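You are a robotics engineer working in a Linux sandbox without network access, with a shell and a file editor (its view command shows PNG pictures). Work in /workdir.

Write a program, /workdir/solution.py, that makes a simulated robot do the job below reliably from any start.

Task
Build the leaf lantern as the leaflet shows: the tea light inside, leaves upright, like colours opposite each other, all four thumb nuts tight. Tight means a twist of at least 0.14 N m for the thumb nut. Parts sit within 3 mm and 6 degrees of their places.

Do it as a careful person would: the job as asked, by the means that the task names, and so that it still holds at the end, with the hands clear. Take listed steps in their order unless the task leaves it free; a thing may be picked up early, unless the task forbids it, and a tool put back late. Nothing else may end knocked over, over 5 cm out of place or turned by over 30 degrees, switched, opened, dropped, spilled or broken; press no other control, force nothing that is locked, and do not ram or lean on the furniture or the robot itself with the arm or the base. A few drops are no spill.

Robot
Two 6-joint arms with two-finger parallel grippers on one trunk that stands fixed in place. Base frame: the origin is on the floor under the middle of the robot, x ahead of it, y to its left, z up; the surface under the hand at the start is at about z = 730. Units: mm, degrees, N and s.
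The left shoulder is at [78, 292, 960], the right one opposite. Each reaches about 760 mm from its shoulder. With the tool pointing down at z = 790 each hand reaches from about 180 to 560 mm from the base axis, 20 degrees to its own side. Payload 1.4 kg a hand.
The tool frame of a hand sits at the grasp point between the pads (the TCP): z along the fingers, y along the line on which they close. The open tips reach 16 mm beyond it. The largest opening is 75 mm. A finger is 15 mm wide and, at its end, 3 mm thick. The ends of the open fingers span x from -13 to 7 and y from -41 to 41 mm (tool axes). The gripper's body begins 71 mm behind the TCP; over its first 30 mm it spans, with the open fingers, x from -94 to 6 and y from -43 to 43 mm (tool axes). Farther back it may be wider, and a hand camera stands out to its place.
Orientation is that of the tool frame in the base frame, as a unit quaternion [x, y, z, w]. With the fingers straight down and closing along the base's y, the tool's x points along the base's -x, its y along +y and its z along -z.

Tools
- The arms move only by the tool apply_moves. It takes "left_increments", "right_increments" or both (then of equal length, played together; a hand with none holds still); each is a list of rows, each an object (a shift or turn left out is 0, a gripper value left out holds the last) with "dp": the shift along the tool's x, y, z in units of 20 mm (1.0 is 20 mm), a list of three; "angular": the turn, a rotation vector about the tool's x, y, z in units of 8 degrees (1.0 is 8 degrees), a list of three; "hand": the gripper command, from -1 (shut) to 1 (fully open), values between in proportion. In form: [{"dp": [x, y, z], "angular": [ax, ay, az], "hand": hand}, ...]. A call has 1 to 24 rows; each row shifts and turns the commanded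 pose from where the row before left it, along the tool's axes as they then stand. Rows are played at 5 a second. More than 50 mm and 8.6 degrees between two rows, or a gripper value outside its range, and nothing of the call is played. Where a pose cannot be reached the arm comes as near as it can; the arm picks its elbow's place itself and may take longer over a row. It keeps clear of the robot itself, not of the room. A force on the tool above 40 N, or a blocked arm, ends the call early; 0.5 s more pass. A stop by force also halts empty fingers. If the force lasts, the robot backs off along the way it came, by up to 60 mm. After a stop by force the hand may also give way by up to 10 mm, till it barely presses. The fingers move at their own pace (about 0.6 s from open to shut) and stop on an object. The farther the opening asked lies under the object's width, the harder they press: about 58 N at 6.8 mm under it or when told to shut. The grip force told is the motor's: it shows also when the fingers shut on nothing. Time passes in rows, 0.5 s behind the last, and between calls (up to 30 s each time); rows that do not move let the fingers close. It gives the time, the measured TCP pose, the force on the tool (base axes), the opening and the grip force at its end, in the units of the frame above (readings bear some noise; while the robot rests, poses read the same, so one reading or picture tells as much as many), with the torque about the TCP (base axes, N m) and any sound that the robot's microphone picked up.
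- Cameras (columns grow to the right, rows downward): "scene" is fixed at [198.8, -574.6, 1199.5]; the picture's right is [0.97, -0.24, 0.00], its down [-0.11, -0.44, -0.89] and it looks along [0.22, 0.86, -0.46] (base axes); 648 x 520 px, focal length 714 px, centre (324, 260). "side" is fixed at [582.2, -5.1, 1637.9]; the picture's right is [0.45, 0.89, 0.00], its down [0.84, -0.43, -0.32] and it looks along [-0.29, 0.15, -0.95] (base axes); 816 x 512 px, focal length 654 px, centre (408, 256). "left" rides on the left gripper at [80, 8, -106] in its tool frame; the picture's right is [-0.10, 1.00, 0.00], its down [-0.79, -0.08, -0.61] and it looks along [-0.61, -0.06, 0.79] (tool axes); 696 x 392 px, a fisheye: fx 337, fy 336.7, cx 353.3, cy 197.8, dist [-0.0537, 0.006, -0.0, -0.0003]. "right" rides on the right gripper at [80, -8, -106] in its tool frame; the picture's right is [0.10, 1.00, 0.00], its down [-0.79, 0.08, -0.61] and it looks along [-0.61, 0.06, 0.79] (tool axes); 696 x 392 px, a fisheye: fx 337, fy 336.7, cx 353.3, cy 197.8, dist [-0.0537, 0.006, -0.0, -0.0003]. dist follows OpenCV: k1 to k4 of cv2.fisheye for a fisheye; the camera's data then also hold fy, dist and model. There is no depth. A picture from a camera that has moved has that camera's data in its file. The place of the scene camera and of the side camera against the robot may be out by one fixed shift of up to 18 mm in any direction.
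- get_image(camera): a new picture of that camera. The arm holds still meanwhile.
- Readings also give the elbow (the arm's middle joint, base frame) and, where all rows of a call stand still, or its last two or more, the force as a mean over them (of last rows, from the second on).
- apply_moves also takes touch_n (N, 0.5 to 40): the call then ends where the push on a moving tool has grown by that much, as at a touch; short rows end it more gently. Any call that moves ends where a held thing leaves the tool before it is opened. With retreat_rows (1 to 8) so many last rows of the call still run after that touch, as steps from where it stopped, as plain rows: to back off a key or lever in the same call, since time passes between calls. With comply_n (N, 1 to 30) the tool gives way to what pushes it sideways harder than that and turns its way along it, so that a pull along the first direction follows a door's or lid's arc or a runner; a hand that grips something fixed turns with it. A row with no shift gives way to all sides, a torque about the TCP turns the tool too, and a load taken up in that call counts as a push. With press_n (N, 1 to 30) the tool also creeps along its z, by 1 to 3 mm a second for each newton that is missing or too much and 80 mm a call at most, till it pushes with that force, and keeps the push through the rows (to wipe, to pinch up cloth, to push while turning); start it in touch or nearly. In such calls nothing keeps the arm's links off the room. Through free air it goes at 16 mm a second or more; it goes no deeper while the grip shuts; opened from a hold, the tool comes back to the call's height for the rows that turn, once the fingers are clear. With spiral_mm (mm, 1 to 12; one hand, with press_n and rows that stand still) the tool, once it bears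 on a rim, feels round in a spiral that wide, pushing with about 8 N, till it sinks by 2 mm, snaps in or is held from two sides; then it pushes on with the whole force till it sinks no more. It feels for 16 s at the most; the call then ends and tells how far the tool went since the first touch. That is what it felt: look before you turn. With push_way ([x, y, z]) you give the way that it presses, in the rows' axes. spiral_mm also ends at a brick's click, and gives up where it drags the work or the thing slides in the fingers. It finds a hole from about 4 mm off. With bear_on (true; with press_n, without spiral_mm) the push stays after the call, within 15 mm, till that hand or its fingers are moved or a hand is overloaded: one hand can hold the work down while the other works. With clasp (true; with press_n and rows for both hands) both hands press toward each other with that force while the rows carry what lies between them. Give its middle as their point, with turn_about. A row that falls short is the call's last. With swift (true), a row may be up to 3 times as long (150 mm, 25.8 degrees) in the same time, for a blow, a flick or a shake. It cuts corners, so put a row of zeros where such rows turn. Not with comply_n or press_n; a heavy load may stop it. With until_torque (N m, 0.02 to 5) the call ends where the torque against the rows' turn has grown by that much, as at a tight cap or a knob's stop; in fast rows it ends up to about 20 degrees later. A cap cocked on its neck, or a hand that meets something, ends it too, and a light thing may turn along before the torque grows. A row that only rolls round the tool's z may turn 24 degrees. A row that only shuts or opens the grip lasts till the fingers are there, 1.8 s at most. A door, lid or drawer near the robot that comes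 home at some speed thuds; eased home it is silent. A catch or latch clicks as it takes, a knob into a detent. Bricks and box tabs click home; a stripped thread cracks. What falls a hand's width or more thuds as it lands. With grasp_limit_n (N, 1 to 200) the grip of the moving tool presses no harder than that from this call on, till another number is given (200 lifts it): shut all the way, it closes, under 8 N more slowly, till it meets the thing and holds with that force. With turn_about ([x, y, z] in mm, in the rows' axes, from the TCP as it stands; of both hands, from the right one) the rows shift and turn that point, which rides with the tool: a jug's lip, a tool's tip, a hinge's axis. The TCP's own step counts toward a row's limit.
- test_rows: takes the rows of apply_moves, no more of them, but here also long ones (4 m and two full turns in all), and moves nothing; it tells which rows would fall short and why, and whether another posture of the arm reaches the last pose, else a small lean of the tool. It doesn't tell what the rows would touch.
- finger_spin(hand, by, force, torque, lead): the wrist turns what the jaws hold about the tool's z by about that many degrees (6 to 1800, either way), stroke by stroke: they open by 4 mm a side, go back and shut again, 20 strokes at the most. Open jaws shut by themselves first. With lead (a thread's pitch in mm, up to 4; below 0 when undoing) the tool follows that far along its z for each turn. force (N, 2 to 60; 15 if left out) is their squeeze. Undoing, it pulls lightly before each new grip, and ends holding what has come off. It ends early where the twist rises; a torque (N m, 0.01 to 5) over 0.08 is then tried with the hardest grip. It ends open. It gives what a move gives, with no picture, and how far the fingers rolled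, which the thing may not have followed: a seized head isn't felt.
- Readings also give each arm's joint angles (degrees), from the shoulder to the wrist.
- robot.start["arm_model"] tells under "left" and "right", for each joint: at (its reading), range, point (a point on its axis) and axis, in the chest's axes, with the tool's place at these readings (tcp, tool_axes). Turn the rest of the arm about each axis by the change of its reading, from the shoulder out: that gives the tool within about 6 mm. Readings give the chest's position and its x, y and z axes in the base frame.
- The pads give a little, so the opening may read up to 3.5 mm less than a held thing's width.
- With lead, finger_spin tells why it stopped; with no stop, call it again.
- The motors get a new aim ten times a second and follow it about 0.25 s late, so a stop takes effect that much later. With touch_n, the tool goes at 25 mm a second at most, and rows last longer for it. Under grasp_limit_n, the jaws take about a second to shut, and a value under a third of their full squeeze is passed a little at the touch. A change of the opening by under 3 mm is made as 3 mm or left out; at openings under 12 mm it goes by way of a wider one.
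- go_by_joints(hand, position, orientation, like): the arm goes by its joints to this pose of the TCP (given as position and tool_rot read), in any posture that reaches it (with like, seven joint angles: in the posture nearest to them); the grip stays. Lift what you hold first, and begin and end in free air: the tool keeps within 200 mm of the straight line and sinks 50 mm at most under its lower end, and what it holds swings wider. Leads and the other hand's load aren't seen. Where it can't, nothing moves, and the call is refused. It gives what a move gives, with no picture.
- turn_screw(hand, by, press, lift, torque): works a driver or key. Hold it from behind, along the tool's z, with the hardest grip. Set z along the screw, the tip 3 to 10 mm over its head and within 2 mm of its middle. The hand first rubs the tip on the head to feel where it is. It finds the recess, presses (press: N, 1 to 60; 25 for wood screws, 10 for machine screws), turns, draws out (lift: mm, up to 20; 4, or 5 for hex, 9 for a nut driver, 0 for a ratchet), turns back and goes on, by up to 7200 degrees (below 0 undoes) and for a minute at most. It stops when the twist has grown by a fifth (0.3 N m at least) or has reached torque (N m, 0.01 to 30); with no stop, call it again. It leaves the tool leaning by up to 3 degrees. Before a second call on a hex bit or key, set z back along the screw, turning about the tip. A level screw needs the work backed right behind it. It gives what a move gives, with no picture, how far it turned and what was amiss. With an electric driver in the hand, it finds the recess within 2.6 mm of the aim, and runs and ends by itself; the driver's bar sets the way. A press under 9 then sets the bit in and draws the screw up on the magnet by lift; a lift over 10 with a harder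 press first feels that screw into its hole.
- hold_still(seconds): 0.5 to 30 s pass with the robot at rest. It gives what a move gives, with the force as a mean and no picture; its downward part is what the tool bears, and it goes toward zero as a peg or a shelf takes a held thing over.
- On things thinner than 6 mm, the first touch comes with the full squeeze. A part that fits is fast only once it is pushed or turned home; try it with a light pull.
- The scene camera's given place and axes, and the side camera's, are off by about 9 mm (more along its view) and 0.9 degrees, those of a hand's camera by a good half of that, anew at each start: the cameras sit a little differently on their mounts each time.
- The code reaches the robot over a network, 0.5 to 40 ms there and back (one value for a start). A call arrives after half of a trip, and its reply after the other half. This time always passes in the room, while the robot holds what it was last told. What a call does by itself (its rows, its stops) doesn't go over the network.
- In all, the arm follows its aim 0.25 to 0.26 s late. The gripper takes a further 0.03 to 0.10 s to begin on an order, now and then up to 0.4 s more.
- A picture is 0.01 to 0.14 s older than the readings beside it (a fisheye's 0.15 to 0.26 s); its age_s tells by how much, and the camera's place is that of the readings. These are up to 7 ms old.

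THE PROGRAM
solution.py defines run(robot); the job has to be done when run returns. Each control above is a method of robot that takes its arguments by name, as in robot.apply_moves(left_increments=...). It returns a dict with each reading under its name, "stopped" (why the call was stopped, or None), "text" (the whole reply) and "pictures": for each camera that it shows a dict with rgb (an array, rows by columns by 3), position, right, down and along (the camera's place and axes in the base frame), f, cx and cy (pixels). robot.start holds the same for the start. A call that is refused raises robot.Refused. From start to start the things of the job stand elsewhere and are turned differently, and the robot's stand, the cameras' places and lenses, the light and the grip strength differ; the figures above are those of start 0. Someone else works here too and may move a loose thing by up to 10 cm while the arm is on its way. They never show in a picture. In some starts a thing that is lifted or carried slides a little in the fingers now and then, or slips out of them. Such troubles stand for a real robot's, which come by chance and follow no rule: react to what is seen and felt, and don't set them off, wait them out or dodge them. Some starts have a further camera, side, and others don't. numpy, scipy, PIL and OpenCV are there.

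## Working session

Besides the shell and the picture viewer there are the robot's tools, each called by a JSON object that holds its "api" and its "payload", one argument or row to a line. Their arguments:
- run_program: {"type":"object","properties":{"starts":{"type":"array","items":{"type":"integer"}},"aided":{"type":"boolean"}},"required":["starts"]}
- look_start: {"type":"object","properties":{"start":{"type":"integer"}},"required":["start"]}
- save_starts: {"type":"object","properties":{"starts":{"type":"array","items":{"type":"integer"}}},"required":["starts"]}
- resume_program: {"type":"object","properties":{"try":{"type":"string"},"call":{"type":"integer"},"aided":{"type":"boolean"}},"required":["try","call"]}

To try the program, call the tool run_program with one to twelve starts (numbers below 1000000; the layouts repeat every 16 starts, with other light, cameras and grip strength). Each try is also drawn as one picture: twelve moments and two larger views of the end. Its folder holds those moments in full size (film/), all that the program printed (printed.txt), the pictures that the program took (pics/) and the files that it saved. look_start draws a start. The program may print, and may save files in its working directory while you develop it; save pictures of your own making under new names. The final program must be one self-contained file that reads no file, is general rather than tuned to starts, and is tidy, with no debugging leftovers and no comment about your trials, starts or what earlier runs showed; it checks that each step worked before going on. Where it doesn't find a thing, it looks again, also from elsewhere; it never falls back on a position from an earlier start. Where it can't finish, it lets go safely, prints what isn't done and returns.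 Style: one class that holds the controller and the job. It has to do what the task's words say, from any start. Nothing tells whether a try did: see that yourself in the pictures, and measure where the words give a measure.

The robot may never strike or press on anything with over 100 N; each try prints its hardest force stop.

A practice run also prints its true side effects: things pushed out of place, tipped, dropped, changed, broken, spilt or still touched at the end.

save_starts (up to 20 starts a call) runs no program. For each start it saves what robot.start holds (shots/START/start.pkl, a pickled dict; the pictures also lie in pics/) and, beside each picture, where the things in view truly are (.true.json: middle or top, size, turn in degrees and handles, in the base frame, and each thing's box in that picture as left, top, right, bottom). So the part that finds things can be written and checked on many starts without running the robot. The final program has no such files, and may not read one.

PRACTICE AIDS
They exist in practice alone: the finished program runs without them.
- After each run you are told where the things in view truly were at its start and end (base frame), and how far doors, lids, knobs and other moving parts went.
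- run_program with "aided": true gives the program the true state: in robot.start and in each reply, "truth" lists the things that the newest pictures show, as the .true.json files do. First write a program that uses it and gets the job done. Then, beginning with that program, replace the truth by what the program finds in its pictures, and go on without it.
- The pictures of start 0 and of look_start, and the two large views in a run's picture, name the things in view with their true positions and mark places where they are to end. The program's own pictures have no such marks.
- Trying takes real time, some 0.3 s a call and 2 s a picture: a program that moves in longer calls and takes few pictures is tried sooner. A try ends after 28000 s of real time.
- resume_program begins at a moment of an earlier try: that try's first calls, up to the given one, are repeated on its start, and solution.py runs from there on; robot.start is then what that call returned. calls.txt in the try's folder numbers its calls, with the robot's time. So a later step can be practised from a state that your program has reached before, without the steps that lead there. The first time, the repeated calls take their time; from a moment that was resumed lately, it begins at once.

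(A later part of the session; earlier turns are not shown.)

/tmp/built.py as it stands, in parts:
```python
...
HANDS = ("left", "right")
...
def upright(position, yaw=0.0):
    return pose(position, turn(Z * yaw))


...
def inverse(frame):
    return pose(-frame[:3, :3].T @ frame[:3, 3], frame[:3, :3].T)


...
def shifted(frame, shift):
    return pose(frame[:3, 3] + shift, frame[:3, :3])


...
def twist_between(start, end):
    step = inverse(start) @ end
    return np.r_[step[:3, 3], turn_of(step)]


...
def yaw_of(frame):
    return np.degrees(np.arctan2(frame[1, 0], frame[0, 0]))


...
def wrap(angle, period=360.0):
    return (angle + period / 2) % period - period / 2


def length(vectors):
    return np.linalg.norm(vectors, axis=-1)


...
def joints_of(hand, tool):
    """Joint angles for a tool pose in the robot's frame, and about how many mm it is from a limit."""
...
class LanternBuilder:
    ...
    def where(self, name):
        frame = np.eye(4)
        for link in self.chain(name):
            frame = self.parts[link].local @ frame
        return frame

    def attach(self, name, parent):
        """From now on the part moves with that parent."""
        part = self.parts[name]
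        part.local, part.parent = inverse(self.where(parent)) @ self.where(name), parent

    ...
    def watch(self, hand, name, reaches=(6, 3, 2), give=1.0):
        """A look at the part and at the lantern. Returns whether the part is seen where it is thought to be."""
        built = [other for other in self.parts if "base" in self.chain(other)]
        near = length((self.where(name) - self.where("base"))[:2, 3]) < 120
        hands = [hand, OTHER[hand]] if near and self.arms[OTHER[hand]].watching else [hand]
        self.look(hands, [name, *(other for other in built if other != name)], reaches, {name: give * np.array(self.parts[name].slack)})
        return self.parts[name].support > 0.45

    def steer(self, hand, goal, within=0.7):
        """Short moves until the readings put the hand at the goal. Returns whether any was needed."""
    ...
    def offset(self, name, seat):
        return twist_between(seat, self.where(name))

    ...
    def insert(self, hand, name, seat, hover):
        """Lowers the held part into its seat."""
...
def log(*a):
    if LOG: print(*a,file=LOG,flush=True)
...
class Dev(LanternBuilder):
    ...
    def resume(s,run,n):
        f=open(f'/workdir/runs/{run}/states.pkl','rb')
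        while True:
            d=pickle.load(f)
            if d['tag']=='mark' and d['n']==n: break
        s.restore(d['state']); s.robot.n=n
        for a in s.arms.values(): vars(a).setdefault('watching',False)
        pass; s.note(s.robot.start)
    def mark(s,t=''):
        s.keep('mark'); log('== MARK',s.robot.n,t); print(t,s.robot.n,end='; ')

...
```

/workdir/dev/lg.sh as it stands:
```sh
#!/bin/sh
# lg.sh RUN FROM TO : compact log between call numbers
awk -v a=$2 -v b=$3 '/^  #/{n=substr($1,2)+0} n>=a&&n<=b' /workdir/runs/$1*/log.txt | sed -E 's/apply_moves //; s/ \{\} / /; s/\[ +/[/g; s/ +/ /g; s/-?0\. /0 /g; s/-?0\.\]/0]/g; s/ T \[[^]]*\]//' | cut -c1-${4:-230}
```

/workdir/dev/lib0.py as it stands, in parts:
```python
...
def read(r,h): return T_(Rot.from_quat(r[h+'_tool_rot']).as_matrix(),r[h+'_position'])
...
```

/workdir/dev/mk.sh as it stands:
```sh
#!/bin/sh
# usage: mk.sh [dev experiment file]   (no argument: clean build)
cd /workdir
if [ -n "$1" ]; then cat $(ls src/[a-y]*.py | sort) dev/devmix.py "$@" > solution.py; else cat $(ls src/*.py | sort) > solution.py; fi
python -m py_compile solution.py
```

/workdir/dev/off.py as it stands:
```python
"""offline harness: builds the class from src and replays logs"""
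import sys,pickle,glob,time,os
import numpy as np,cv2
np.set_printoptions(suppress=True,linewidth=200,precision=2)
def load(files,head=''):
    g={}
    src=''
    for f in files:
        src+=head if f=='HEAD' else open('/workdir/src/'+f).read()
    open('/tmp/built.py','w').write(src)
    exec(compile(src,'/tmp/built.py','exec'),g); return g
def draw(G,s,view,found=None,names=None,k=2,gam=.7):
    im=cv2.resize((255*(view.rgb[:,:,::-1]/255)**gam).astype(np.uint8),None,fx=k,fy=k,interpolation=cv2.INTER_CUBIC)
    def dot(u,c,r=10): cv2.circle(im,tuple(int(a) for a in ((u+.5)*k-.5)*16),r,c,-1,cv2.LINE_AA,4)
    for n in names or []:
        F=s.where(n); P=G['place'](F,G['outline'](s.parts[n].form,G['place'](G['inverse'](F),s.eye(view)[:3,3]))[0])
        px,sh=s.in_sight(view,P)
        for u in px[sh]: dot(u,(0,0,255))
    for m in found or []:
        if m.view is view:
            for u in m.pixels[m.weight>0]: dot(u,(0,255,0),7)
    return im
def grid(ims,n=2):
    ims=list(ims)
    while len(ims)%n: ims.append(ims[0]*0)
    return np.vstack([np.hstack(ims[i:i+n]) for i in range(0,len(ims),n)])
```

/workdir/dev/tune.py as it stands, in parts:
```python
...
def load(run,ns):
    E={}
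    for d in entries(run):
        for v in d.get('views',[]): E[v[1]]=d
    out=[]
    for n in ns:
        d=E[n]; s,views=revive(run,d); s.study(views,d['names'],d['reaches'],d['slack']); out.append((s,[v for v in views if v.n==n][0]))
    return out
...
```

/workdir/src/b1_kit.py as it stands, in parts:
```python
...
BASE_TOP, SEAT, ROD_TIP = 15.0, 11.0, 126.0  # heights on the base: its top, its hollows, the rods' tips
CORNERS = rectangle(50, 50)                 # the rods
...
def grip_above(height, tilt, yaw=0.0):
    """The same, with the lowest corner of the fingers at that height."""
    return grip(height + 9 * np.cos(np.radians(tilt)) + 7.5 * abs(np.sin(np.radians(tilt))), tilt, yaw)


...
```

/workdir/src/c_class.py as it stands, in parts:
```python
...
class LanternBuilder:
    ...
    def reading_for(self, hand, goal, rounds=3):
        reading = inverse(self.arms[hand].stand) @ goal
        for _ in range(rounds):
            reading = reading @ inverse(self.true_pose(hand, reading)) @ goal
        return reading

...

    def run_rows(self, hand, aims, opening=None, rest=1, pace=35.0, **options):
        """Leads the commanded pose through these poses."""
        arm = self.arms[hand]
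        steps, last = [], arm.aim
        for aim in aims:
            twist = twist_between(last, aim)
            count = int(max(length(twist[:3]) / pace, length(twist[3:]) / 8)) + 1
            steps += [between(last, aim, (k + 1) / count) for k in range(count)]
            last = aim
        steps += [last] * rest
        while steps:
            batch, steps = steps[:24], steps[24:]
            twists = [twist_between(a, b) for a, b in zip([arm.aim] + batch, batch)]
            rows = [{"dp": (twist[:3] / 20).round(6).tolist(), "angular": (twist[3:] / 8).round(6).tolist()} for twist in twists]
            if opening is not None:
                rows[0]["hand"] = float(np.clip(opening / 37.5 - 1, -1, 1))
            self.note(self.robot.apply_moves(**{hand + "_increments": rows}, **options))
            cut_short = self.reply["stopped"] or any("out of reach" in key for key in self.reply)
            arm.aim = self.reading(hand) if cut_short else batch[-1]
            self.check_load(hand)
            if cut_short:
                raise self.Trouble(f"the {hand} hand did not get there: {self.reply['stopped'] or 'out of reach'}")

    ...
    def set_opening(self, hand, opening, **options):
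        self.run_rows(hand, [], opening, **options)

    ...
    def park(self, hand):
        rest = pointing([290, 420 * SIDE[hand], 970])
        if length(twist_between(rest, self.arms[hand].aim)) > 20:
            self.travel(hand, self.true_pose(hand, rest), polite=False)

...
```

{"api": "resume_program", "payload": {
  "try": "runs/015_start30",
  "call": 535,
  "aided": true
}}

```text
start 30: the program ran to its end; ended at 535 s after 40 calls; force stops 0; side effects: lantern nut0 is still touched; picture: runs/016_start30/film.png
truly, at the start (base frame, mm): battery tea light middle [232.0, 106.0, 755.0], turned 138.0 degrees; grooved post middle [300.0, 337.0, 789.0], turned -90.0 degrees; lantern pane middle [343.0, -213.0, 788.0], turned -90.0 degrees; grooved post middle [300.0, 282.0, 789.0], turned -90.0 degrees; lantern pane middle [433.0, -213.0, 788.0], turned -90.0 degrees; grooved post middle [300.0, 227.0, 789.0], turned -90.0 degrees; lantern pane middle [478.0, -213.0, 788.0], turned -90.0 degrees; grooved post middle [300.0, 172.0, 789.0], turned -90.0 degrees; lantern pane middle [388.0, -213.0, 788.0], turned -90.0 degrees; lantern roof middle [422.0, 292.0, 749.0], turned -51.0 degrees; lantern dome middle [222.0, -264.0, 757.0], turned -161.0 degrees; thumb nut middle [298.0, 113.0, 746.0], turned -153.0 degrees; thumb nut middle [301.0, 30.0, 746.0], turned 122.0 degrees; thumb nut middle [245.0, -8.0, 746.0], turned -90.0 degrees; thumb nut middle [295.0, -86.0, 746.0], turned -167.0 degrees; lantern base middle [405.0, 22.0, 803.0], turned -90.0 degrees
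truly, at the end (base frame, mm): grooved post middle [356.0, 70.0, 801.0], turned -90.0 degrees; lantern pane middle [457.0, 21.0, 800.0], turned -89.0 degrees; grooved post middle [357.0, -30.0, 801.0], turned -178.0 degrees; lantern pane middle [407.0, -29.0, 800.0], turned -180.0 degrees; grooved post middle [456.0, 72.0, 801.0], turned -88.0 degrees; lantern pane middle [357.0, 19.0, 800.0], turned -89.0 degrees; grooved post middle [457.0, -29.0, 801.0], turned 1.0 degrees; lantern pane middle [406.0, 70.0, 800.0], turned -179.0 degrees; lantern roof middle [407.0, 22.0, 862.0], turned -89.0 degrees; lantern dome middle [222.0, -264.0, 757.0], turned -161.0 degrees; thumb nut middle [357.0, -30.0, 869.0], turned -148.0 degrees; thumb nut middle [301.0, 30.0, 746.0], turned 122.0 degrees; thumb nut middle [245.0, -8.0, 746.0], turned -90.0 degrees; thumb nut middle [295.0, -86.0, 746.0], turned -167.0 degrees; lantern base middle [406.0, 21.0, 803.0], turned -89.0 degrees; lantern work board middle [350.0, 22.0, 745.0], turned -90.0 degrees
over 563; down 566; down 569; spin 572; spin 575; 137 s real, 4 cpu
```

```bash
cd /workdir; sh dev/lg.sh 016 548 600 400 | grep -v '^ look' 
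```

```text
 #548 left 24 t 449.4 w 19.4 F [-1.2, 0.1, -0.9] 
 #549 left 7 t 451.3 w 19.4 F [-1.1, 1.4, -1.2] 
>> line_up left nut0 . 3
 #552 left 2 t 452.6 w 19.4 F [-0.7, 1.0, -0.4] 
 #553 left 2 t 453.5 w 19.4 F [1.3, -1.3, -0.1] 
 #556 left 2 t 454.7 w 19.4 F [-1.5, 0.9, -0.6] 
 #557 left 2 t 455.6 w 19.4 F [0.0, -1.7, 0.3] 
 #558 left 2 t 456.6 w 19.4 F [-3.5, 3.6, -0.1] 
 #561 left 2 t 457.8 w 19.4 F [-0.9, 1.8, -0.6] 
<< offset nut0 [-0.09 -0.6 3.4 0.04 0.22 -0.1 ] 0.0s
== MARK 563 over
 #564 left 3 t 459.1 w 19.4 F [1.1, -1.7, -0.6] 
<< offset nut0 [0.88 -0.37 -0.5 0.13 -0.17 -0.07] 0.0s
== MARK 566 down
 #567 left 2 t 460.3 w 19.4 F [-0.1, -0.3, 0.2] 
<< offset nut0 [0.21 -0.44 -1.69 0.17 0.02 -0.05] 0.0s
== MARK 569 down
 #570 finger_spin left 0 {'hand': 'left', 'by': 360, 'lead': 1.0, 'torque': 0.2} t 502.3 w 20.8 F [2.7, -3.1, 0.4] the arm has no room for the strokes {'fingers rolled': 133.0, 'strokes': 5}
clock: 502.3
left_position: [353.7, -32.5, 881.0]
left_tool_rot: [0.374, 0.927, 0.001, 0.0]
left_force: [2.7, -3.1, 0.4]
left_torque: [0.0, 0.07, 0.02]
left_grip_width: 20.8
left_grasp_force: 14.2
left_joint angles: [48.2, 54.8, 0.0, 46.8, 78.4, 90.1, 4.3]
left_elbow: [216.9, 124.0, 1112.1]
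right_position: [351.1, -188.3, 947.5]
right_tool_rot: [-0.595, 0.761, 0.143, 0.216]
right_force: [-0.8, 0.0, -0.4]
right_torque: [0.02, 0.0, 0.0]
right_grip_width: 75.1
right_grasp_force: 0.0
right_joint angles: [14.3, -2.0, 0.0, 114.8, 49.8, 65.0, -57.8]
right_elbow: [71.0, -297.1, 1224.0]
chest position: [-0.0, -0.1, 960.0]
chest axes: [[1.0, 0.0, 0.0], [0.0, 1.0, 0.0], [0.0, 0.0, 1.0]]
fingers rolled: 133.0
strokes: 5
stopped: the arm has no room for the strokes
<< offset nut0 [-1.71 0.92 -5.62 0.07 0.16 -44.22] 0.0s
hand in seat [-0.83 0.68 12.76] base [56.21 0.23 1.17] 0.6258165709068256 [[357.0, -29.0, 869.0], [301.0, 30.0, 746.0], [245.0, -8.0, 746.0], [295.0, -86.0, 746.0]]
== MARK 572 spin
 #573 finger_spin left 0 {'hand': 'left', 'by': 720, 'lead': 1.0, 'torque': 0.2} t 535.1 w 20.8 F [-1.8, 2.0, 0.2] the arm has no room for the strokes {'fingers rolled': 3.0, 'strokes': 3}
clock: 535.1
left_position: [352.8, -31.1, 875.7]
left_tool_rot: [0.365, 0.931, 0.007, -0.008]
left_force: [-1.8, 2.0, 0.2]
left_torque: [0.01, -0.02, 0.01]
left_grip_width: 20.8
left_grasp_force: 14.8
left_joint angles: [48.1, 55.7, 0.0, 46.6, 78.8, 90.2, 5.3]
left_elbow: [218.9, 123.0, 1109.1]
right_position: [351.0, -188.3, 947.5]
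right_tool_rot: [-0.595, 0.761, 0.144, 0.216]
right_force: [-0.3, 0.1, 1.4]
right_torque: [0.03, 0.0, 0.04]
right_grip_width: 75.1
right_grasp_force: 0.1
right_joint angles: [14.3, -2.0, 0.0, 114.8, 49.8, 65.0, -57.8]
right_elbow: [71.0, -297.1, 1224.0]
chest position: [-0.0, -0.1, 960.0]
chest axes: [[1.0, 0.0, 0.0], [0.0, 1.0, 0.0], [0.0, 0.0, 1.0]]
fingers rolled: 3.0
strokes: 3
stopped: the arm has no room for the strokes
<< offset nut0 [-1.47 0.66 -4.78 -0.1 0.3 -44.22] 0.0s
hand in seat [0.84 0.65 7.6 ] base [56.22 0.11 1.17] 0.7168560451596951 [[357.0, -30.0, 869.0], [301.0, 30.0, 746.0], [245.0, -8.0, 746.0], [295.0, -86.0, 746.0]]
== MARK 575 spin
```

```bash
cd /workdir; python - <<'E'
p='src/c_class.py'; t=open(p).read()
t=t.replace("rest=1, pace=35.0, **options):","rest=1, pace=35.0, swing=8.0, **options):").replace("length(twist[3:]) / 8)) + 1","length(twist[3:]) / swing)) + 1")
open(p,'w').write(t)
E
cat > dev/x6.py <<'E'

def rep(s,h,name,seat):
    s.watch(h,name,(8,4,2)); log('REP',s.offset(name,seat())[:3],'hand',twist_between(seat(),s.where(h))[:3],'base',s.where('base')[:3,3],'%.1f'%yaw_of(s.where('base')),[(t['centre'],t['yaw']) for t in s.robot.truth if t['name']=='thumb nut' and t['centre'][2]>800])
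def sweep(s,h,seat,z,a,b,pitch,step,**k):
    n=int(abs(b-a)/step)+1
    aims=[s.reading_for(h,seat()@upright([0,0,z+pitch*(y-a)/360],y)@grip_above(3,0)) for y in np.linspace(a,b,n+1)[1:]]
    try: s.run_rows(h,aims,swing=25,**k)
    except s.Trouble as e: log('TROUBLE',e); return False
    return True
@guarded
def run(s):
    s.resume('016_start30',569); h='left'; name='nut0'
    seat=lambda: s.where('base')@upright([*CORNERS[0],ROD_TIP])
    s.attach(name,'base'); s.arms[h].load=None; s.parts[name].slack=[.3,.3,1,.1,.1,.01]
    y=wrap(yaw_of(inverse(seat())@s.where(h))+180); log('yaw',y)
    s.park('right'); 
    s.run_rows(h,[shifted(s.arms[h].aim,-2*Z)],pace=2); rep(s,h,name,seat)
    lo,hi=-140,50
    for k,step in enumerate((7.5,7.5,7.5,15,15,15,15,15,15,15,15,15,15,15)):
        z=s.offset(name,seat())[2]
        o=dict(swift=True) if step>8 else {}
        ok=sweep(s,h,seat,z-1,y,lo,1.0,step,until_torque=0.2,**o); rep(s,h,name,seat)
        if not ok: s.mark('tight'); break
        s.set_opening(h,32); z=s.offset(name,seat())[2]
        sweep(s,h,seat,z,lo,hi,0,20,swift=True); y=hi; rep(s,h,name,seat)
        s.set_opening(h,0); s.mark('stroke')
E
sh dev/mk.sh dev/xlib.py dev/x6.py
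```

```text
(no output)
```

{"api": "resume_program", "payload": {
  "try": "runs/016_start30",
  "call": 569,
  "aided": true
}}

```text
start 30: the program ran to its end; ended at 567 s after 73 calls; force stops 0; side effects: lantern nut0 is still touched; picture: runs/017_start30/film.png
truly, at the start (base frame, mm): battery tea light middle [232.0, 106.0, 755.0], turned 138.0 degrees; grooved post middle [300.0, 337.0, 789.0], turned -90.0 degrees; lantern pane middle [343.0, -213.0, 788.0], turned -90.0 degrees; grooved post middle [300.0, 282.0, 789.0], turned -90.0 degrees; lantern pane middle [433.0, -213.0, 788.0], turned -90.0 degrees; grooved post middle [300.0, 227.0, 789.0], turned -90.0 degrees; lantern pane middle [478.0, -213.0, 788.0], turned -90.0 degrees; grooved post middle [300.0, 172.0, 789.0], turned -90.0 degrees; lantern pane middle [388.0, -213.0, 788.0], turned -90.0 degrees; lantern roof middle [422.0, 292.0, 749.0], turned -51.0 degrees; lantern dome middle [222.0, -264.0, 757.0], turned -161.0 degrees; thumb nut middle [298.0, 113.0, 746.0], turned -153.0 degrees; thumb nut middle [301.0, 30.0, 746.0], turned 122.0 degrees; thumb nut middle [245.0, -8.0, 746.0], turned -90.0 degrees; thumb nut middle [295.0, -86.0, 746.0], turned -167.0 degrees; lantern base middle [405.0, 22.0, 803.0], turned -90.0 degrees
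truly, at the end (base frame, mm): battery tea light middle [401.0, 20.0, 768.0], turned -170.0 degrees; grooved post middle [356.0, 75.0, 801.0], turned -96.0 degrees; lantern pane middle [452.0, 16.0, 800.0], turned -96.0 degrees; grooved post middle [347.0, -24.0, 801.0], turned 176.0 degrees; lantern pane middle [396.0, -29.0, 800.0], turned 174.0 degrees; grooved post middle [456.0, 66.0, 801.0], turned -94.0 degrees; lantern pane middle [352.0, 25.0, 800.0], turned -96.0 degrees; grooved post middle [446.0, -34.0, 801.0], turned -5.0 degrees; lantern pane middle [406.0, 70.0, 800.0], turned 175.0 degrees; lantern roof middle [402.0, 22.0, 862.0], turned -95.0 degrees; lantern dome middle [222.0, -264.0, 757.0], turned -161.0 degrees; thumb nut middle [347.0, -24.0, 863.0], turned -54.0 degrees; thumb nut middle [301.0, 30.0, 746.0], turned 122.0 degrees; thumb nut middle [245.0, -8.0, 746.0], turned -90.0 degrees; thumb nut middle [295.0, -86.0, 746.0], turned -167.0 degrees; lantern base middle [401.0, 21.0, 803.0], turned -95.0 degrees
stroke 578; stroke 585; stroke 592; stroke 598; stroke 604; stroke 610; stroke 616; stroke 622; stroke 628; stroke 634; stroke 640; tight 642; 177 s real, 3 cpu
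```

```bash
cd /workdir; sed -E 's/ +/ /g; s/apply_moves//' runs/017*/log.txt | grep -v -e '^ look' -e '^<< offset' -e MARK | cut -c1-260 
```

```text
yaw -0.3745440318383544
 #570  right 15 {} t 464.1 w 75.1 F [-0.3, 0.4, -0.1] T [0.01, 0.01, 0.01] 
 #571  left 2 {} t 465.0 w 19.4 F [0.0, -0.8, -1.1] T [0.1, -0.09, -0.01] 
REP [ 0.01 0.36 -3.36] hand [ 0.11 0.27 15. ] base [55.51 0.4 1.17] -0.1 [([355.0, -28.0, 869.0], -23.0)]
 #573  left 20 {'until_torque': 0.2} t 469.7 w 19.4 F [2.7, -2.8, 2.4] T [0.12, 0.22, 0.04] 
REP [-0.11 0.21 -2.47] hand [-0.9 -0.2 14.78] base [55.41 -0.32 1.17] -0.3 [([354.0, -28.0, 869.0], -162.0)]
 #575  left 1 {} t 470.7 w 32.4 F [-0.9, 0.7, -1.0] T [-0.04, 0.02, -0.02] 
 #576  left 11 {'swift': True} t 473.4 w 32.4 F [1.9, -1.5, 0.3] T [0.02, 0.03, -0.01] 
REP [-0.24 0.27 -4.17] hand [-1.42 0.63 15.5 ] base [54.63 -0.27 1.17] -0.7 [([354.0, -28.0, 869.0], -162.0)]
 #578  left 1 {} t 474.5 w 20.0 F [-1.0, -0.2, -0.8] T [-0.05, -0.01, -0.01] 
 #579  left 24 {'until_torque': 0.2} t 479.9 w 19.4 F [0.5, -2.4, 3.4] T [-0.15, -0.21, 0.05] 
 #580  left 3 {'until_torque': 0.2} t 481.0 w 19.4 F [1.0, -1.8, 4.7] T [-0.18, -0.15, -0.03] 
REP [-0.29 0.2 -3.89] hand [-0.58 0.07 15.16] base [54.9 -0.15 1.17] -0.6 [([353.0, -27.0, 868.0], 16.0)]
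 #582  left 1 {} t 482.1 w 32.4 F [1.1, -1.8, 1.1] T [0.0, 0.02, 0.04] 
 #583  left 11 {'swift': True} t 484.8 w 32.4 F [0.0, 0.1, -0.9] T [0.0, 0.01, 0.0] 
REP [-0.16 0.17 -4.88] hand [-1.05 -0.44 14.36] base [54.21 -0.1 1.17] -1.0 [([353.0, -27.0, 868.0], 16.0)]
 #585  left 1 {} t 485.9 w 20.2 F [-1.8, 1.0, -0.5] T [-0.03, -0.01, 0.04] 
 #586  left 24 {'until_torque': 0.2} t 491.2 w 20.0 F [2.7, -3.8, 2.6] T [0.06, -0.02, -0.01] 
 #587  left 3 {'until_torque': 0.2} t 492.4 w 19.7 F [1.7, -1.2, 3.6] T [0.0, 0.02, 0.01] 
REP [-0.2 0.04 -4.25] hand [ 0.28 0.61 13.81] base [54.61 -0.2 1.17] -1.1 [([353.0, -27.0, 868.0], -166.0)]
 #589  left 1 {} t 493.4 w 31.6 F [-0.4, 1.1, 0.4] T [-0.04, 0.02, 0.03] 
 #590  left 11 {'swift': True} t 496.1 w 31.6 F [0.4, -1.2, 0.3] T [0.01, -0.02, 0.0] 
REP [-0.29 0.15 -5.42] hand [-2.76 -0.91 14.38] base [53.99 -0.16 1.17] -1.3 [([353.0, -27.0, 868.0], -166.0)]
 #592  left 1 {} t 497.2 w 20.5 F [2.2, -2.2, 0.6] T [0.14, 0.21, -0.04] 
 #593  left 14 {'until_torque': 0.2, 'swift': True} t 500.6 w 20.2 F [1.9, -1.5, 3.5] T [0.12, 0.25, 0.0] 
REP [-0.36 0.1 -5.09] hand [ 0.74 1.32 14.24] base [53.91 -0.19 1.17] -1.3 [([352.0, -27.0, 867.0], 6.0)]
 #595  left 1 {} t 502.0 w 32.4 F [-0.6, 0.0, -0.5] T [-0.01, 0.01, 0.01] 
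 #596  left 11 {'swift': True} t 504.8 w 32.4 F [-1.2, 0.7, -0.4] T [0.04, 0.02, -0.01] 
REP [-0.23 0.08 -5.63] hand [-2.23 -0.28 13.82] base [53.56 -0. 1.17] -1.7 [([352.0, -27.0, 867.0], 6.0)]
 #598  left 1 {} t 505.8 w 20.8 F [-0.6, -0.9, 0.2] T [0.03, -0.03, -0.01] 
 #599  left 14 {'until_torque': 0.2, 'swift': True} t 509.2 w 20.8 F [-0.3, -1.2, -0.5] T [0.17, 0.11, 0.01] 
REP [-0.29 0.01 -5.26] hand [ 0.4 0.78 14.09] base [53.46 -0.05 1.17] -1.8 [([351.0, -27.0, 867.0], 177.0)]
 #601  left 1 {} t 510.2 w 31.6 F [-0.5, 1.1, -0.4] T [-0.01, -0.01, 0.01] 
 #602  left 11 {'swift': True} t 513.0 w 31.6 F [1.3, -1.6, 0.2] T [0.01, 0.01, 0.0] 
REP [-0.44 0.18 -5.77] hand [-2.12 -0.06 14.77] base [52.98 -0.17 1.17] -2.0 [([351.0, -27.0, 867.0], 175.0)]
 #604  left 1 {} t 514.0 w 20.5 F [-1.0, 0.7, -0.1] T [0.16, 0.05, 0.02] 
 #605  left 14 {'until_torque': 0.2, 'swift': True} t 517.4 w 20.5 F [1.4, -2.5, 2.8] T [0.02, 0.12, -0.01] 
REP [-0.46 0.09 -5.85] hand [-0.09 0.49 14.39] base [53.22 -0.44 1.17] -1.9 [([350.0, -26.0, 866.0], -16.0)]
 #607  left 1 {} t 518.2 w 31.6 F [1.5, -1.9, 0.1] T [-0.02, -0.03, -0.01] 
 #608  left 11 {'swift': True} t 520.9 w 31.6 F [-0.3, -1.3, 1.3] T [-0.01, -0.03, 0.0] 
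REP [-0.39 0.09 -6.76] hand [-2.55 -0.54 13.12] base [52.68 -0.35 1.17] -2.3 [([350.0, -26.0, 866.0], -16.0)]
 #610  left 1 {} t 522.0 w 19.7 F [1.7, -1.0, 0.6] T [0.07, 0.01, 0.01] 
 #611  left 14 {'until_torque': 0.2, 'swift': True} t 525.3 w 19.7 F [1.7, -2.0, 2.0] T [-0.03, 0.0, 0.0] 
REP [-0.43 0.05 -6.48] hand [ 0.15 0.58 13.21] base [52.8 -0.38 1.17] -2.3 [([350.0, -26.0, 866.0], 153.0)]
 #613  left 1 {} t 526.4 w 31.6 F [1.2, -1.0, 0.2] T [0.01, -0.02, 0.0] 
 #614  left 11 {'swift': True} t 529.2 w 31.6 F [-2.5, 0.5, -0.8] T [-0.03, 0.04, 0.02] 
REP [-0.4 0.12 -7.31] hand [-1. 0.66 12.75] base [52.25 -0.17 1.17] -2.7 [([350.0, -26.0, 866.0], 153.0)]
 #616  left 1 {} t 530.3 w 20.0 F [-0.9, 0.4, -0.1] T [-0.02, 0.03, -0.02] 
 #617  left 14 {'until_torque': 0.2, 'swift': True} t 533.6 w 19.4 F [0.3, -2.6, 2.8] T [-0.02, 0.1, -0.04] 
REP [-0.4 0.06 -7.17] hand [-1.02 -0.32 12.96] base [52.7 -0.24 1.17] -2.6 [([349.0, -26.0, 865.0], -31.0)]
 #619  left 1 {} t 534.7 w 32.4 F [-1.4, 1.4, -0.7] T [0.0, 0.04, 0.0] 
 #620  left 11 {'swift': True} t 537.4 w 32.4 F [-1.9, 2.4, -1.4] T [0.03, 0.0, -0.05] 
REP [-0.34 0.09 -7.85] hand [-0.12 0.62 12.44] base [51.91 -0.13 1.17] -3.0 [([349.0, -26.0, 865.0], -31.0)]
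 #622  left 1 {} t 538.5 w 20.2 F [-0.4, -0.2, 0.2] T [-0.07, -0.09, 0.02] 
 #623  left 14 {'until_torque': 0.2, 'swift': True} t 541.8 w 20.0 F [0.3, -2.8, 4.5] T [0.0, 0.18, -0.06] 
REP [-0.34 -0.04 -7.69] hand [-1.35 -0.71 12.39] base [52.51 -0.28 1.17] -2.9 [([349.0, -25.0, 865.0], 141.0)]
 #625  left 1 {} t 543.3 w 32.1 F [-1.0, 0.4, -0.4] T [-0.01, 0.01, 0.01] 
 #626  left 11 {'swift': True} t 546.0 w 32.1 F [1.9, -2.0, 0.3] T [0.01, 0.01, -0.04] 
REP [-0.36 0.08 -8.28] hand [ 0.56 1.25 12.9 ] base [51.8 -0.1 1.17] -3.1 [([349.0, -25.0, 865.0], 141.0)]
 #628  left 1 {} t 547.1 w 20.8 F [-1.8, 1.5, 0.0] T [-0.14, -0.04, -0.01] 
 #629  left 14 {'until_torque': 0.2, 'swift': True} t 550.5 w 20.8 F [1.4, -3.3, 3.2] T [0.13, 0.24, -0.03] 
REP [-0.4 -0.01 -8.32] hand [-1.77 -1.07 12.72] base [52.19 -0.21 1.17] -3.0 [([348.0, -25.0, 864.0], -48.0)]
 #631  left 1 {} t 551.5 w 31.6 F [-1.9, 1.4, 0.1] T [-0.03, 0.02, -0.02] 
 #632  left 11 {'swift': True} t 554.2 w 31.6 F [-0.4, 0.1, -1.3] T [0.02, 0.03, -0.03] 
REP [-0.27 0.1 -8.54] hand [ 1.02 0.63 11.69] base [51.5 -0.18 1.17] -3.3 [([348.0, -25.0, 864.0], -48.0)]
 #634  left 1 {} t 555.3 w 20.8 F [0.1, -0.4, -1.2] T [-0.02, -0.08, 0.01] 
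 #635  left 14 {'until_torque': 0.2, 'swift': True} t 558.7 w 20.8 F [0.3, -3.2, 4.7] T [0.21, 0.22, 0.0] 
REP [-0.36 0.16 -8.72] hand [-2.03 -1.04 11.56] base [51.66 0.33 1.17] -3.7 [([347.0, -24.0, 863.0], 122.0)]
 #637  left 1 {} t 560.1 w 31.6 F [-0.2, 1.7, 0.4] T [0.03, -0.01, -0.02] 
 #638  left 11 {'swift': True} t 562.9 w 31.6 F [1.9, -0.5, 0.3] T [-0.01, 0.0, -0.02] 
REP [-0.22 0.17 -9.73] hand [ 1.17 1.57 12.07] base [50.73 0.6 1.17] -4.0 [([347.0, -24.0, 864.0], 122.0)]
 #640  left 1 {} t 563.9 w 20.0 F [-0.2, 0.0, -0.2] T [-0.01, 0.03, 0.02] 
 #641  left 14 {'until_torque': 0.2, 'swift': True} t 567.1 w 19.4 F [-1.5, 1.3, 0.3] T [0.01, 0.04, -0.08] stopped in row 13 (left hand): the torque grew by the amount asked; the commanded pose is now the measured one 
TROUBLE the left hand did not get there: stopped in row 13 (left hand): the torque grew by the amount asked; the commanded pose is now the measured one
REP [-0.42 0.08 -9.05] hand [-1.86 -2.2 11.55] base [51.48 -0.25 1.17] -4.5 [([347.0, -24.0, 863.0], -54.0)]
```

```bash
cd /workdir; cat > dev/x6.py <<'E'

def rep(s,h,name,seat):
    s.watch(h,name,(8,4,2)); log('REP hand',twist_between(seat(),s.where(h))[:3],'%.1f'%wrap(yaw_of(s.where(h))+180),'base',s.where('base')[:3,3],'%.1f'%yaw_of(s.where('base')),[(t['centre'],t['yaw']) for t in s.robot.truth if t['name']=='thumb nut' and t['centre'][2]>800])
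@guarded
def run(s):
    s.resume('017_start30',642); h='left'; name='nut0'
    seat=lambda: s.where('base')@upright([*CORNERS[0],ROD_TIP])
    for press in (0,6):
        s.set_opening(h,32); rep(s,h,name,seat)
        z=-9.3; S=seat()
        G=lambda y,dz: s.reading_for(h,S@upright([0,0,z-dz],y)@grip_above(3,0))
        y=wrap(yaw_of(inverse(S)@s.where(h))+180)
        s.run_rows(h,[G(a,0) for a in np.linspace(y,0,12)]); rep(s,h,name,seat); s.steer(h,S@upright([0,0,z],0)@grip_above(3,0)); s.set_opening(h,0)
        A=s.arms[h].aim; R0=G(0,0); off=A[:3,3]-R0[:3,3]
        for y in np.arange(0,-33,-4):
            s.run_rows(h,[shifted(G(y,press),off)],rest=2,swing=2); rep(s,h,name,seat)
E
sh dev/mk.sh dev/xlib.py dev/x6.py
```

```text
(no output)
```

{"api": "resume_program", "payload": {
  "try": "runs/017_start30",
  "call": 642,
  "aided": true
}}

```text
start 30: the program ran to its end; ended at 611 s after 48 calls; force stops 0; side effects: lantern nut0 is still touched; picture: runs/018_start30/film.png
truly, at the start (base frame, mm): battery tea light middle [232.0, 106.0, 755.0], turned 138.0 degrees; grooved post middle [300.0, 337.0, 789.0], turned -90.0 degrees; lantern pane middle [343.0, -213.0, 788.0], turned -90.0 degrees; grooved post middle [300.0, 282.0, 789.0], turned -90.0 degrees; lantern pane middle [433.0, -213.0, 788.0], turned -90.0 degrees; grooved post middle [300.0, 227.0, 789.0], turned -90.0 degrees; lantern pane middle [478.0, -213.0, 788.0], turned -90.0 degrees; grooved post middle [300.0, 172.0, 789.0], turned -90.0 degrees; lantern pane middle [388.0, -213.0, 788.0], turned -90.0 degrees; lantern roof middle [422.0, 292.0, 749.0], turned -51.0 degrees; lantern dome middle [222.0, -264.0, 757.0], turned -161.0 degrees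; thumb nut middle [298.0, 113.0, 746.0], turned -153.0 degrees; thumb nut middle [301.0, 30.0, 746.0], turned 122.0 degrees; thumb nut middle [245.0, -8.0, 746.0], turned -90.0 degrees; thumb nut middle [295.0, -86.0, 746.0], turned -167.0 degrees; lantern base middle [405.0, 22.0, 803.0], turned -90.0 degrees
truly, at the end (base frame, mm): grooved post middle [410.0, 50.0, 801.0], turned -129.0 degrees; lantern pane middle [457.0, -51.0, 800.0], turned -129.0 degrees; grooved post middle [348.0, -28.0, 801.0], turned 143.0 degrees; lantern pane middle [386.0, -59.0, 800.0], turned 141.0 degrees; grooved post middle [489.0, -12.0, 801.0], turned -127.0 degrees; lantern pane middle [378.0, 11.0, 800.0], turned -129.0 degrees; grooved post middle [426.0, -90.0, 801.0], turned -38.0 degrees; lantern pane middle [449.0, 19.0, 800.0], turned 142.0 degrees; lantern roof middle [419.0, -19.0, 862.0], turned -128.0 degrees; lantern dome middle [222.0, -264.0, 757.0], turned -161.0 degrees; thumb nut middle [348.0, -28.0, 863.0], turned -101.0 degrees; thumb nut middle [301.0, 30.0, 746.0], turned 122.0 degrees; thumb nut middle [245.0, -8.0, 746.0], turned -90.0 degrees; thumb nut middle [295.0, -86.0, 746.0], turned -167.0 degrees; lantern base middle [418.0, -19.0, 803.0], turned -128.0 degrees; lantern work board middle [350.0, 22.0, 745.0], turned -90.0 degrees
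62 s real, 3 cpu
```

```bash
cd /workdir; sed -E 's/ +/ /g; s/apply_moves//' runs/018*/log.txt | grep -v -e '^ look' -e '^<< offset' -e MARK | cut -c1-260 | awk '/^REP/{print " " $0; next}{printf "%s%s", (p?"\n":""), $0; p=1; next}' | grep -v '^$' 
```

```text
 #643  left 1 {} t 568.1 w 32.4 F [0.0, -0.1, -0.6] T [-0.01, 0.03, 0.05]  REP hand [-2.41 -2.1 11.18] -122.6 base [51.95 -0.57 1.17] -4.9 [([347.0, -24.0, 863.0], -54.0)]
 #645  left 24 {} t 573.7 w 32.4 F [-3.2, 2.8, -0.4] T [-0.03, 0.0, 0.01]  REP hand [-0.29 0.59 8.62] -4.1 base [51.73 -0.72 1.17] -5.3 [([347.0, -24.0, 863.0], -54.0)]
 #647  left 2 {} t 574.7 w 32.4 F [-1.1, 0.8, 0.2] T [-0.02, 0.01, 0.03] 
 #648  left 1 {} t 575.7 w 20.8 F [-0.2, -0.2, -0.4] T [0.03, -0.03, 0.0] 
 #649  left 3 {} t 576.8 w 20.8 F [-1.3, 1.2, 0.0] T [-0.13, -0.1, -0.01]  REP hand [1.44 0.07 9.94] -4.2 base [51.4 -1.13 1.17] -5.3 [([347.0, -24.0, 863.0], -54.0)]
 #651  left 5 {} t 578.5 w 20.8 F [2.6, -1.3, 1.1] T [-0.21, 0.12, 0.09]  REP hand [ 1.22 -0.2 9.88] -6.9 base [54.24 -0.55 1.17] -7.7 [([348.0, -22.0, 863.0], -56.0)]
 #653  left 5 {} t 580.1 w 20.8 F [-0.7, 2.7, -0.2] T [-0.15, 0.09, 0.1]  REP hand [ 1.12 -0.61 10.12] -11.7 base [54.88 -1.13 1.17] -7.2 [([348.0, -23.0, 863.0], -61.0)]
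 #655  left 5 {} t 581.8 w 20.8 F [-0.1, 2.7, -0.1] T [0.0, -0.02, 0.19]  REP hand [ 0.92 -0.52 10.02] -14.3 base [55.54 -1.69 1.17] -7.3 [([349.0, -23.0, 863.0], -64.0)]
 #657  left 5 {} t 583.5 w 20.8 F [-1.8, 1.7, 0.2] T [-0.11, -0.02, 0.2]  REP hand [ 0.82 -0.74 9.97] -18.2 base [56.16 -2.74 1.17] -7.6 [([349.0, -24.0, 863.0], -67.0)]
 #659  left 4 {} t 585.0 w 20.8 F [-2.2, 1.1, 0.9] T [-0.02, -0.04, 0.18]  REP hand [ 0.47 -1. 9.92] -22.2 base [56.3 -3.49 1.17] -7.5 [([349.0, -25.0, 863.0], -71.0)]
 #661  left 4 {} t 586.4 w 20.8 F [0.7, 0.9, 1.8] T [-0.05, 0.02, 0.22]  REP hand [ 0.33 -0.69 9.98] -26.4 base [56.58 -3.02 1.17] -7.7 [([349.0, -24.0, 863.0], -75.0)]
 #663  left 5 {} t 588.1 w 20.8 F [-3.4, 4.4, 1.2] T [-0.23, -0.06, 0.23]  REP hand [-0.09 -0.98 9.82] -30.1 base [56.78 -3.25 1.17] -7.5 [([349.0, -25.0, 863.0], -79.0)]
 #665  left 5 {} t 589.8 w 20.8 F [2.2, -3.2, 4.0] T [0.05, 0.06, 0.08]  REP hand [-0.51 -0.85 10.24] -35.1 base [56.7 -3.91 1.17] -6.9 [([349.0, -26.0, 863.0], -83.0)]
 #667  left 1 {} t 591.5 w 31.6 F [-2.3, 3.7, -0.8] T [0.01, -0.01, 0.02]  REP hand [-1.53 0.01 10.59] -34.9 base [56.87 -4.14 1.17] -6.3 [([349.0, -26.0, 863.0], -83.0)]
 #669  left 13 {} t 594.8 w 31.6 F [0.9, -1.5, 1.2] T [-0.02, -0.01, -0.03]  REP hand [-0.37 -1.76 8.03] -5.8 base [56.29 -3.71 1.17] -7.2 [([349.0, -26.0, 863.0], -83.0)]
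 #671  left 2 {} t 595.9 w 31.6 F [-1.6, 1.8, -0.2] T [0.02, -0.02, 0.02] 
 #672  left 1 {} t 596.8 w 20.2 F [-2.0, 1.5, -0.1] T [0.03, 0.03, 0.05] 
 #673  left 3 {} t 597.9 w 20.2 F [3.3, -2.6, 9.7] T [0.15, 0.04, -0.07]  REP hand [ 1.86 -0.7 9.51] -6.0 base [56.03 -4.2 1.17] -7.2 [([349.0, -26.0, 863.0], -83.0)]
 #675  left 4 {} t 599.4 w 20.0 F [-1.2, 0.3, 6.6] T [0.19, 0.03, 0.0]  REP hand [ 2.04 -0.87 9.38] -8.5 base [56.04 -4.15 1.17] -7.2 [([349.0, -26.0, 863.0], -83.0)]
 #677  left 5 {} t 601.1 w 19.4 F [-0.1, 1.3, 5.6] T [0.19, 0.06, 0.0]  REP hand [ 1.37 -1.2 9.59] -12.5 base [56.39 -4.14 1.17] -7.3 [([349.0, -26.0, 863.0], -83.0)]
 #679  left 5 {} t 602.8 w 19.2 F [-0.4, 0.4, 6.8] T [0.16, 0.01, 0.18]  REP hand [ 1.86 -1.74 9.4 ] -15.6 base [56.43 -4.07 1.17] -7.5 [([349.0, -26.0, 863.0], -83.0)]
 #681  left 5 {} t 604.5 w 19.2 F [2.0, -1.0, 8.5] T [0.02, 0.1, 0.29]  REP hand [ 1.86 -1.98 9.51] -18.8 base [56.7 -3.93 1.17] -7.6 [([348.0, -26.0, 863.0], -86.0)]
 #683  left 5 {} t 606.1 w 19.2 F [3.1, -2.8, 7.8] T [0.21, 0.08, 0.25]  REP hand [ 1.4 -2.26 9.8 ] -23.1 base [56.55 -4.33 1.17] -7.4 [([348.0, -27.0, 863.0], -90.0)]
 #685  left 5 {} t 607.8 w 19.2 F [-1.2, 0.0, 7.0] T [0.05, -0.09, 0.41]  REP hand [ 1.59 -2.37 9.7 ] -26.1 base [56.46 -4.4 1.17] -7.5 [([348.0, -27.0, 863.0], -93.0)]
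 #687  left 4 {} t 609.3 w 19.2 F [2.9, -2.0, 8.4] T [0.09, 0.08, 0.44]  REP hand [ 1.67 -2.54 9.76] -29.8 base [56.36 -4.44 1.17] -7.7 [([348.0, -27.0, 863.0], -96.0)]
 #689  left 5 {} t 611.0 w 19.2 F [1.5, -1.0, 7.7] T [0.18, 0.16, 0.32]  REP hand [ 1.21 -2.97 9.54] -34.6 base [56.11 -5.07 1.17] -7.3 [([348.0, -28.0, 863.0], -101.0)]
```

```bash
cd /workdir/dev; cat > /tmp/t.py <<'E'
import sys; sys.path.insert(0,'/workdir/dev')
from rp import *
def arc(h,p,t,m=8):
    ys=np.arange(-180,180,5); ok=np.array([min(joints_of(h,upright([*p,740+z],y)@grip_above(3,t))[1] for z in(110,132))>m for y in ys])
    q=np.array([joints_of(h,upright([*p,860],y)@grip_above(3,t))[0][5] for y in ys])
    best=(0,0); 
    for i in range(72):
        n=0
        while n<72 and ok[(i+n)%72]: n+=1
        best=max(best,((n-1)*5,ys[i]))
    return best
for x in (335,355,405,435,455,480,505):
    print(x,end=': ')
    for y in (0,22,50,72,122,172):
        r=[max((arc(h,(x,y),t)[0],h[0]) for h in HANDS) for t in (0,10,20,30)]
        print('y%d'%y,'/'.join('%d%s'%a for a in r),end='  ')
    print()
import json
for k in range(16):
    T=json.load(open(f'/workdir/shots/{k}/pics/000_scene.true.json'))['things']
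    print(k,[(t['name'][-5:],t['centre'],t['tilt']) for t in T if t['tilt']>3], end=' ')
    S=pickle.load(open(f'/workdir/shots/{k}/start.pkl','rb')); print(S['left_position'],S['right_position'])
E
python /tmp/t.py
```

```text
335: y0 215r/215r/205r/185r  y22 220r/210r/200r/190r  y50 220l/215l/200r/190r  y72 220l/210r/200r/190l  y122 225l/215l/195l/185l  y172 220l/210l/200l/185l  
355: y0 220r/210r/200r/190r  y22 220l/210l/205r/195r  y50 220l/210r/200r/190r  y72 220l/215l/200l/185l  y122 220l/210l/200l/185l  y172 225l/210l/200l/185l  
405: y0 80r/210r/200r/190r  y22 220l/210r/200l/190l  y50 220l/210l/200l/190l  y72 220l/210l/200l/190l  y122 215l/210l/200l/185l  y172 220l/210l/200l/190l  
435: y0 35r/210r/185r/175r  y22 55l/210l/200l/185l  y50 220l/210l/200l/190l  y72 220l/210l/200l/190l  y122 220l/210l/200l/190l  y172 220l/210l/200l/190l  
455: y0 10r/155r/165r/165r  y22 30l/210l/180l/170l  y50 55l/205l/195l/185l  y72 80l/210l/200l/190l  y122 220l/210l/200l/190l  y172 215l/210l/200l/190l  
480: y0 0r/0r/120r/145r  y22 5l/0r/155l/160l  y50 25l/190l/175l/170l  y72 35l/210l/185l/175l  y122 75l/210l/200l/185l  y172 215l/210l/200l/190l  
505: y0 0r/0r/45r/120r  y22 0r/0r/95l/135l  y50 0r/0r/135l/150l  y72 5l/0r/160l/165l  y122 35l/210l/185l/175l  y172 65l/210l/200l/185l  
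0 [] [275.8, 186.3, 1016.1] [272.9, -19.1, 961.8]
1 [] [312.2, 119.1, 961.5] [327.3, -221.0, 983.9]
2 [('b nut', [487.0, 69.0, 747.0], 9), ('b nut', [405.0, -106.0, 747.0], 6)] [260.9, 458.0, 997.6] [259.8, -465.1, 960.4]
3 [] [359.7, 219.4, 961.6] [267.2, -59.0, 961.4]
4 [('b nut', [358.0, -102.0, 747.0], 9), ('b nut', [353.0, 43.0, 747.0], 5)] [267.3, 60.0, 961.2] [353.1, -176.0, 961.4]
5 [('b nut', [470.0, -74.0, 747.0], 10)] [254.1, 474.9, 961.4] [268.5, -452.3, 960.4]
6 [] [342.0, 199.7, 961.4] [265.6, -68.1, 992.5]
7 [] [297.0, 327.1, 961.3] [304.8, -382.9, 961.2]
8 [] [296.2, 153.7, 1012.2] [279.6, -435.9, 1022.8]
9 [] [292.4, 161.2, 1017.9] [287.2, -425.4, 960.1]
10 [('light', [263.0, 159.0, 752.0], 24), ('b nut', [406.0, 38.0, 747.0], 7)] [271.3, 286.4, 961.4] [307.9, -375.7, 959.6]
11 [('b nut', [535.0, 22.0, 747.0], 6)] [271.4, 448.5, 960.3] [250.9, -478.7, 961.3]
12 [('light', [315.0, -1.0, 752.0], 27), ('b nut', [455.0, 52.0, 747.0], 6)] [250.1, 478.9, 961.1] [272.8, -447.9, 960.7]
13 [] [348.4, 182.7, 961.7] [312.1, -118.9, 961.8]
14 [] [299.9, 256.3, 961.2] [271.6, -27.7, 961.6]
15 [('b nut', [456.0, -47.0, 747.0], 7)] [255.4, 471.5, 989.4] [265.7, -452.3, 1012.6]
```

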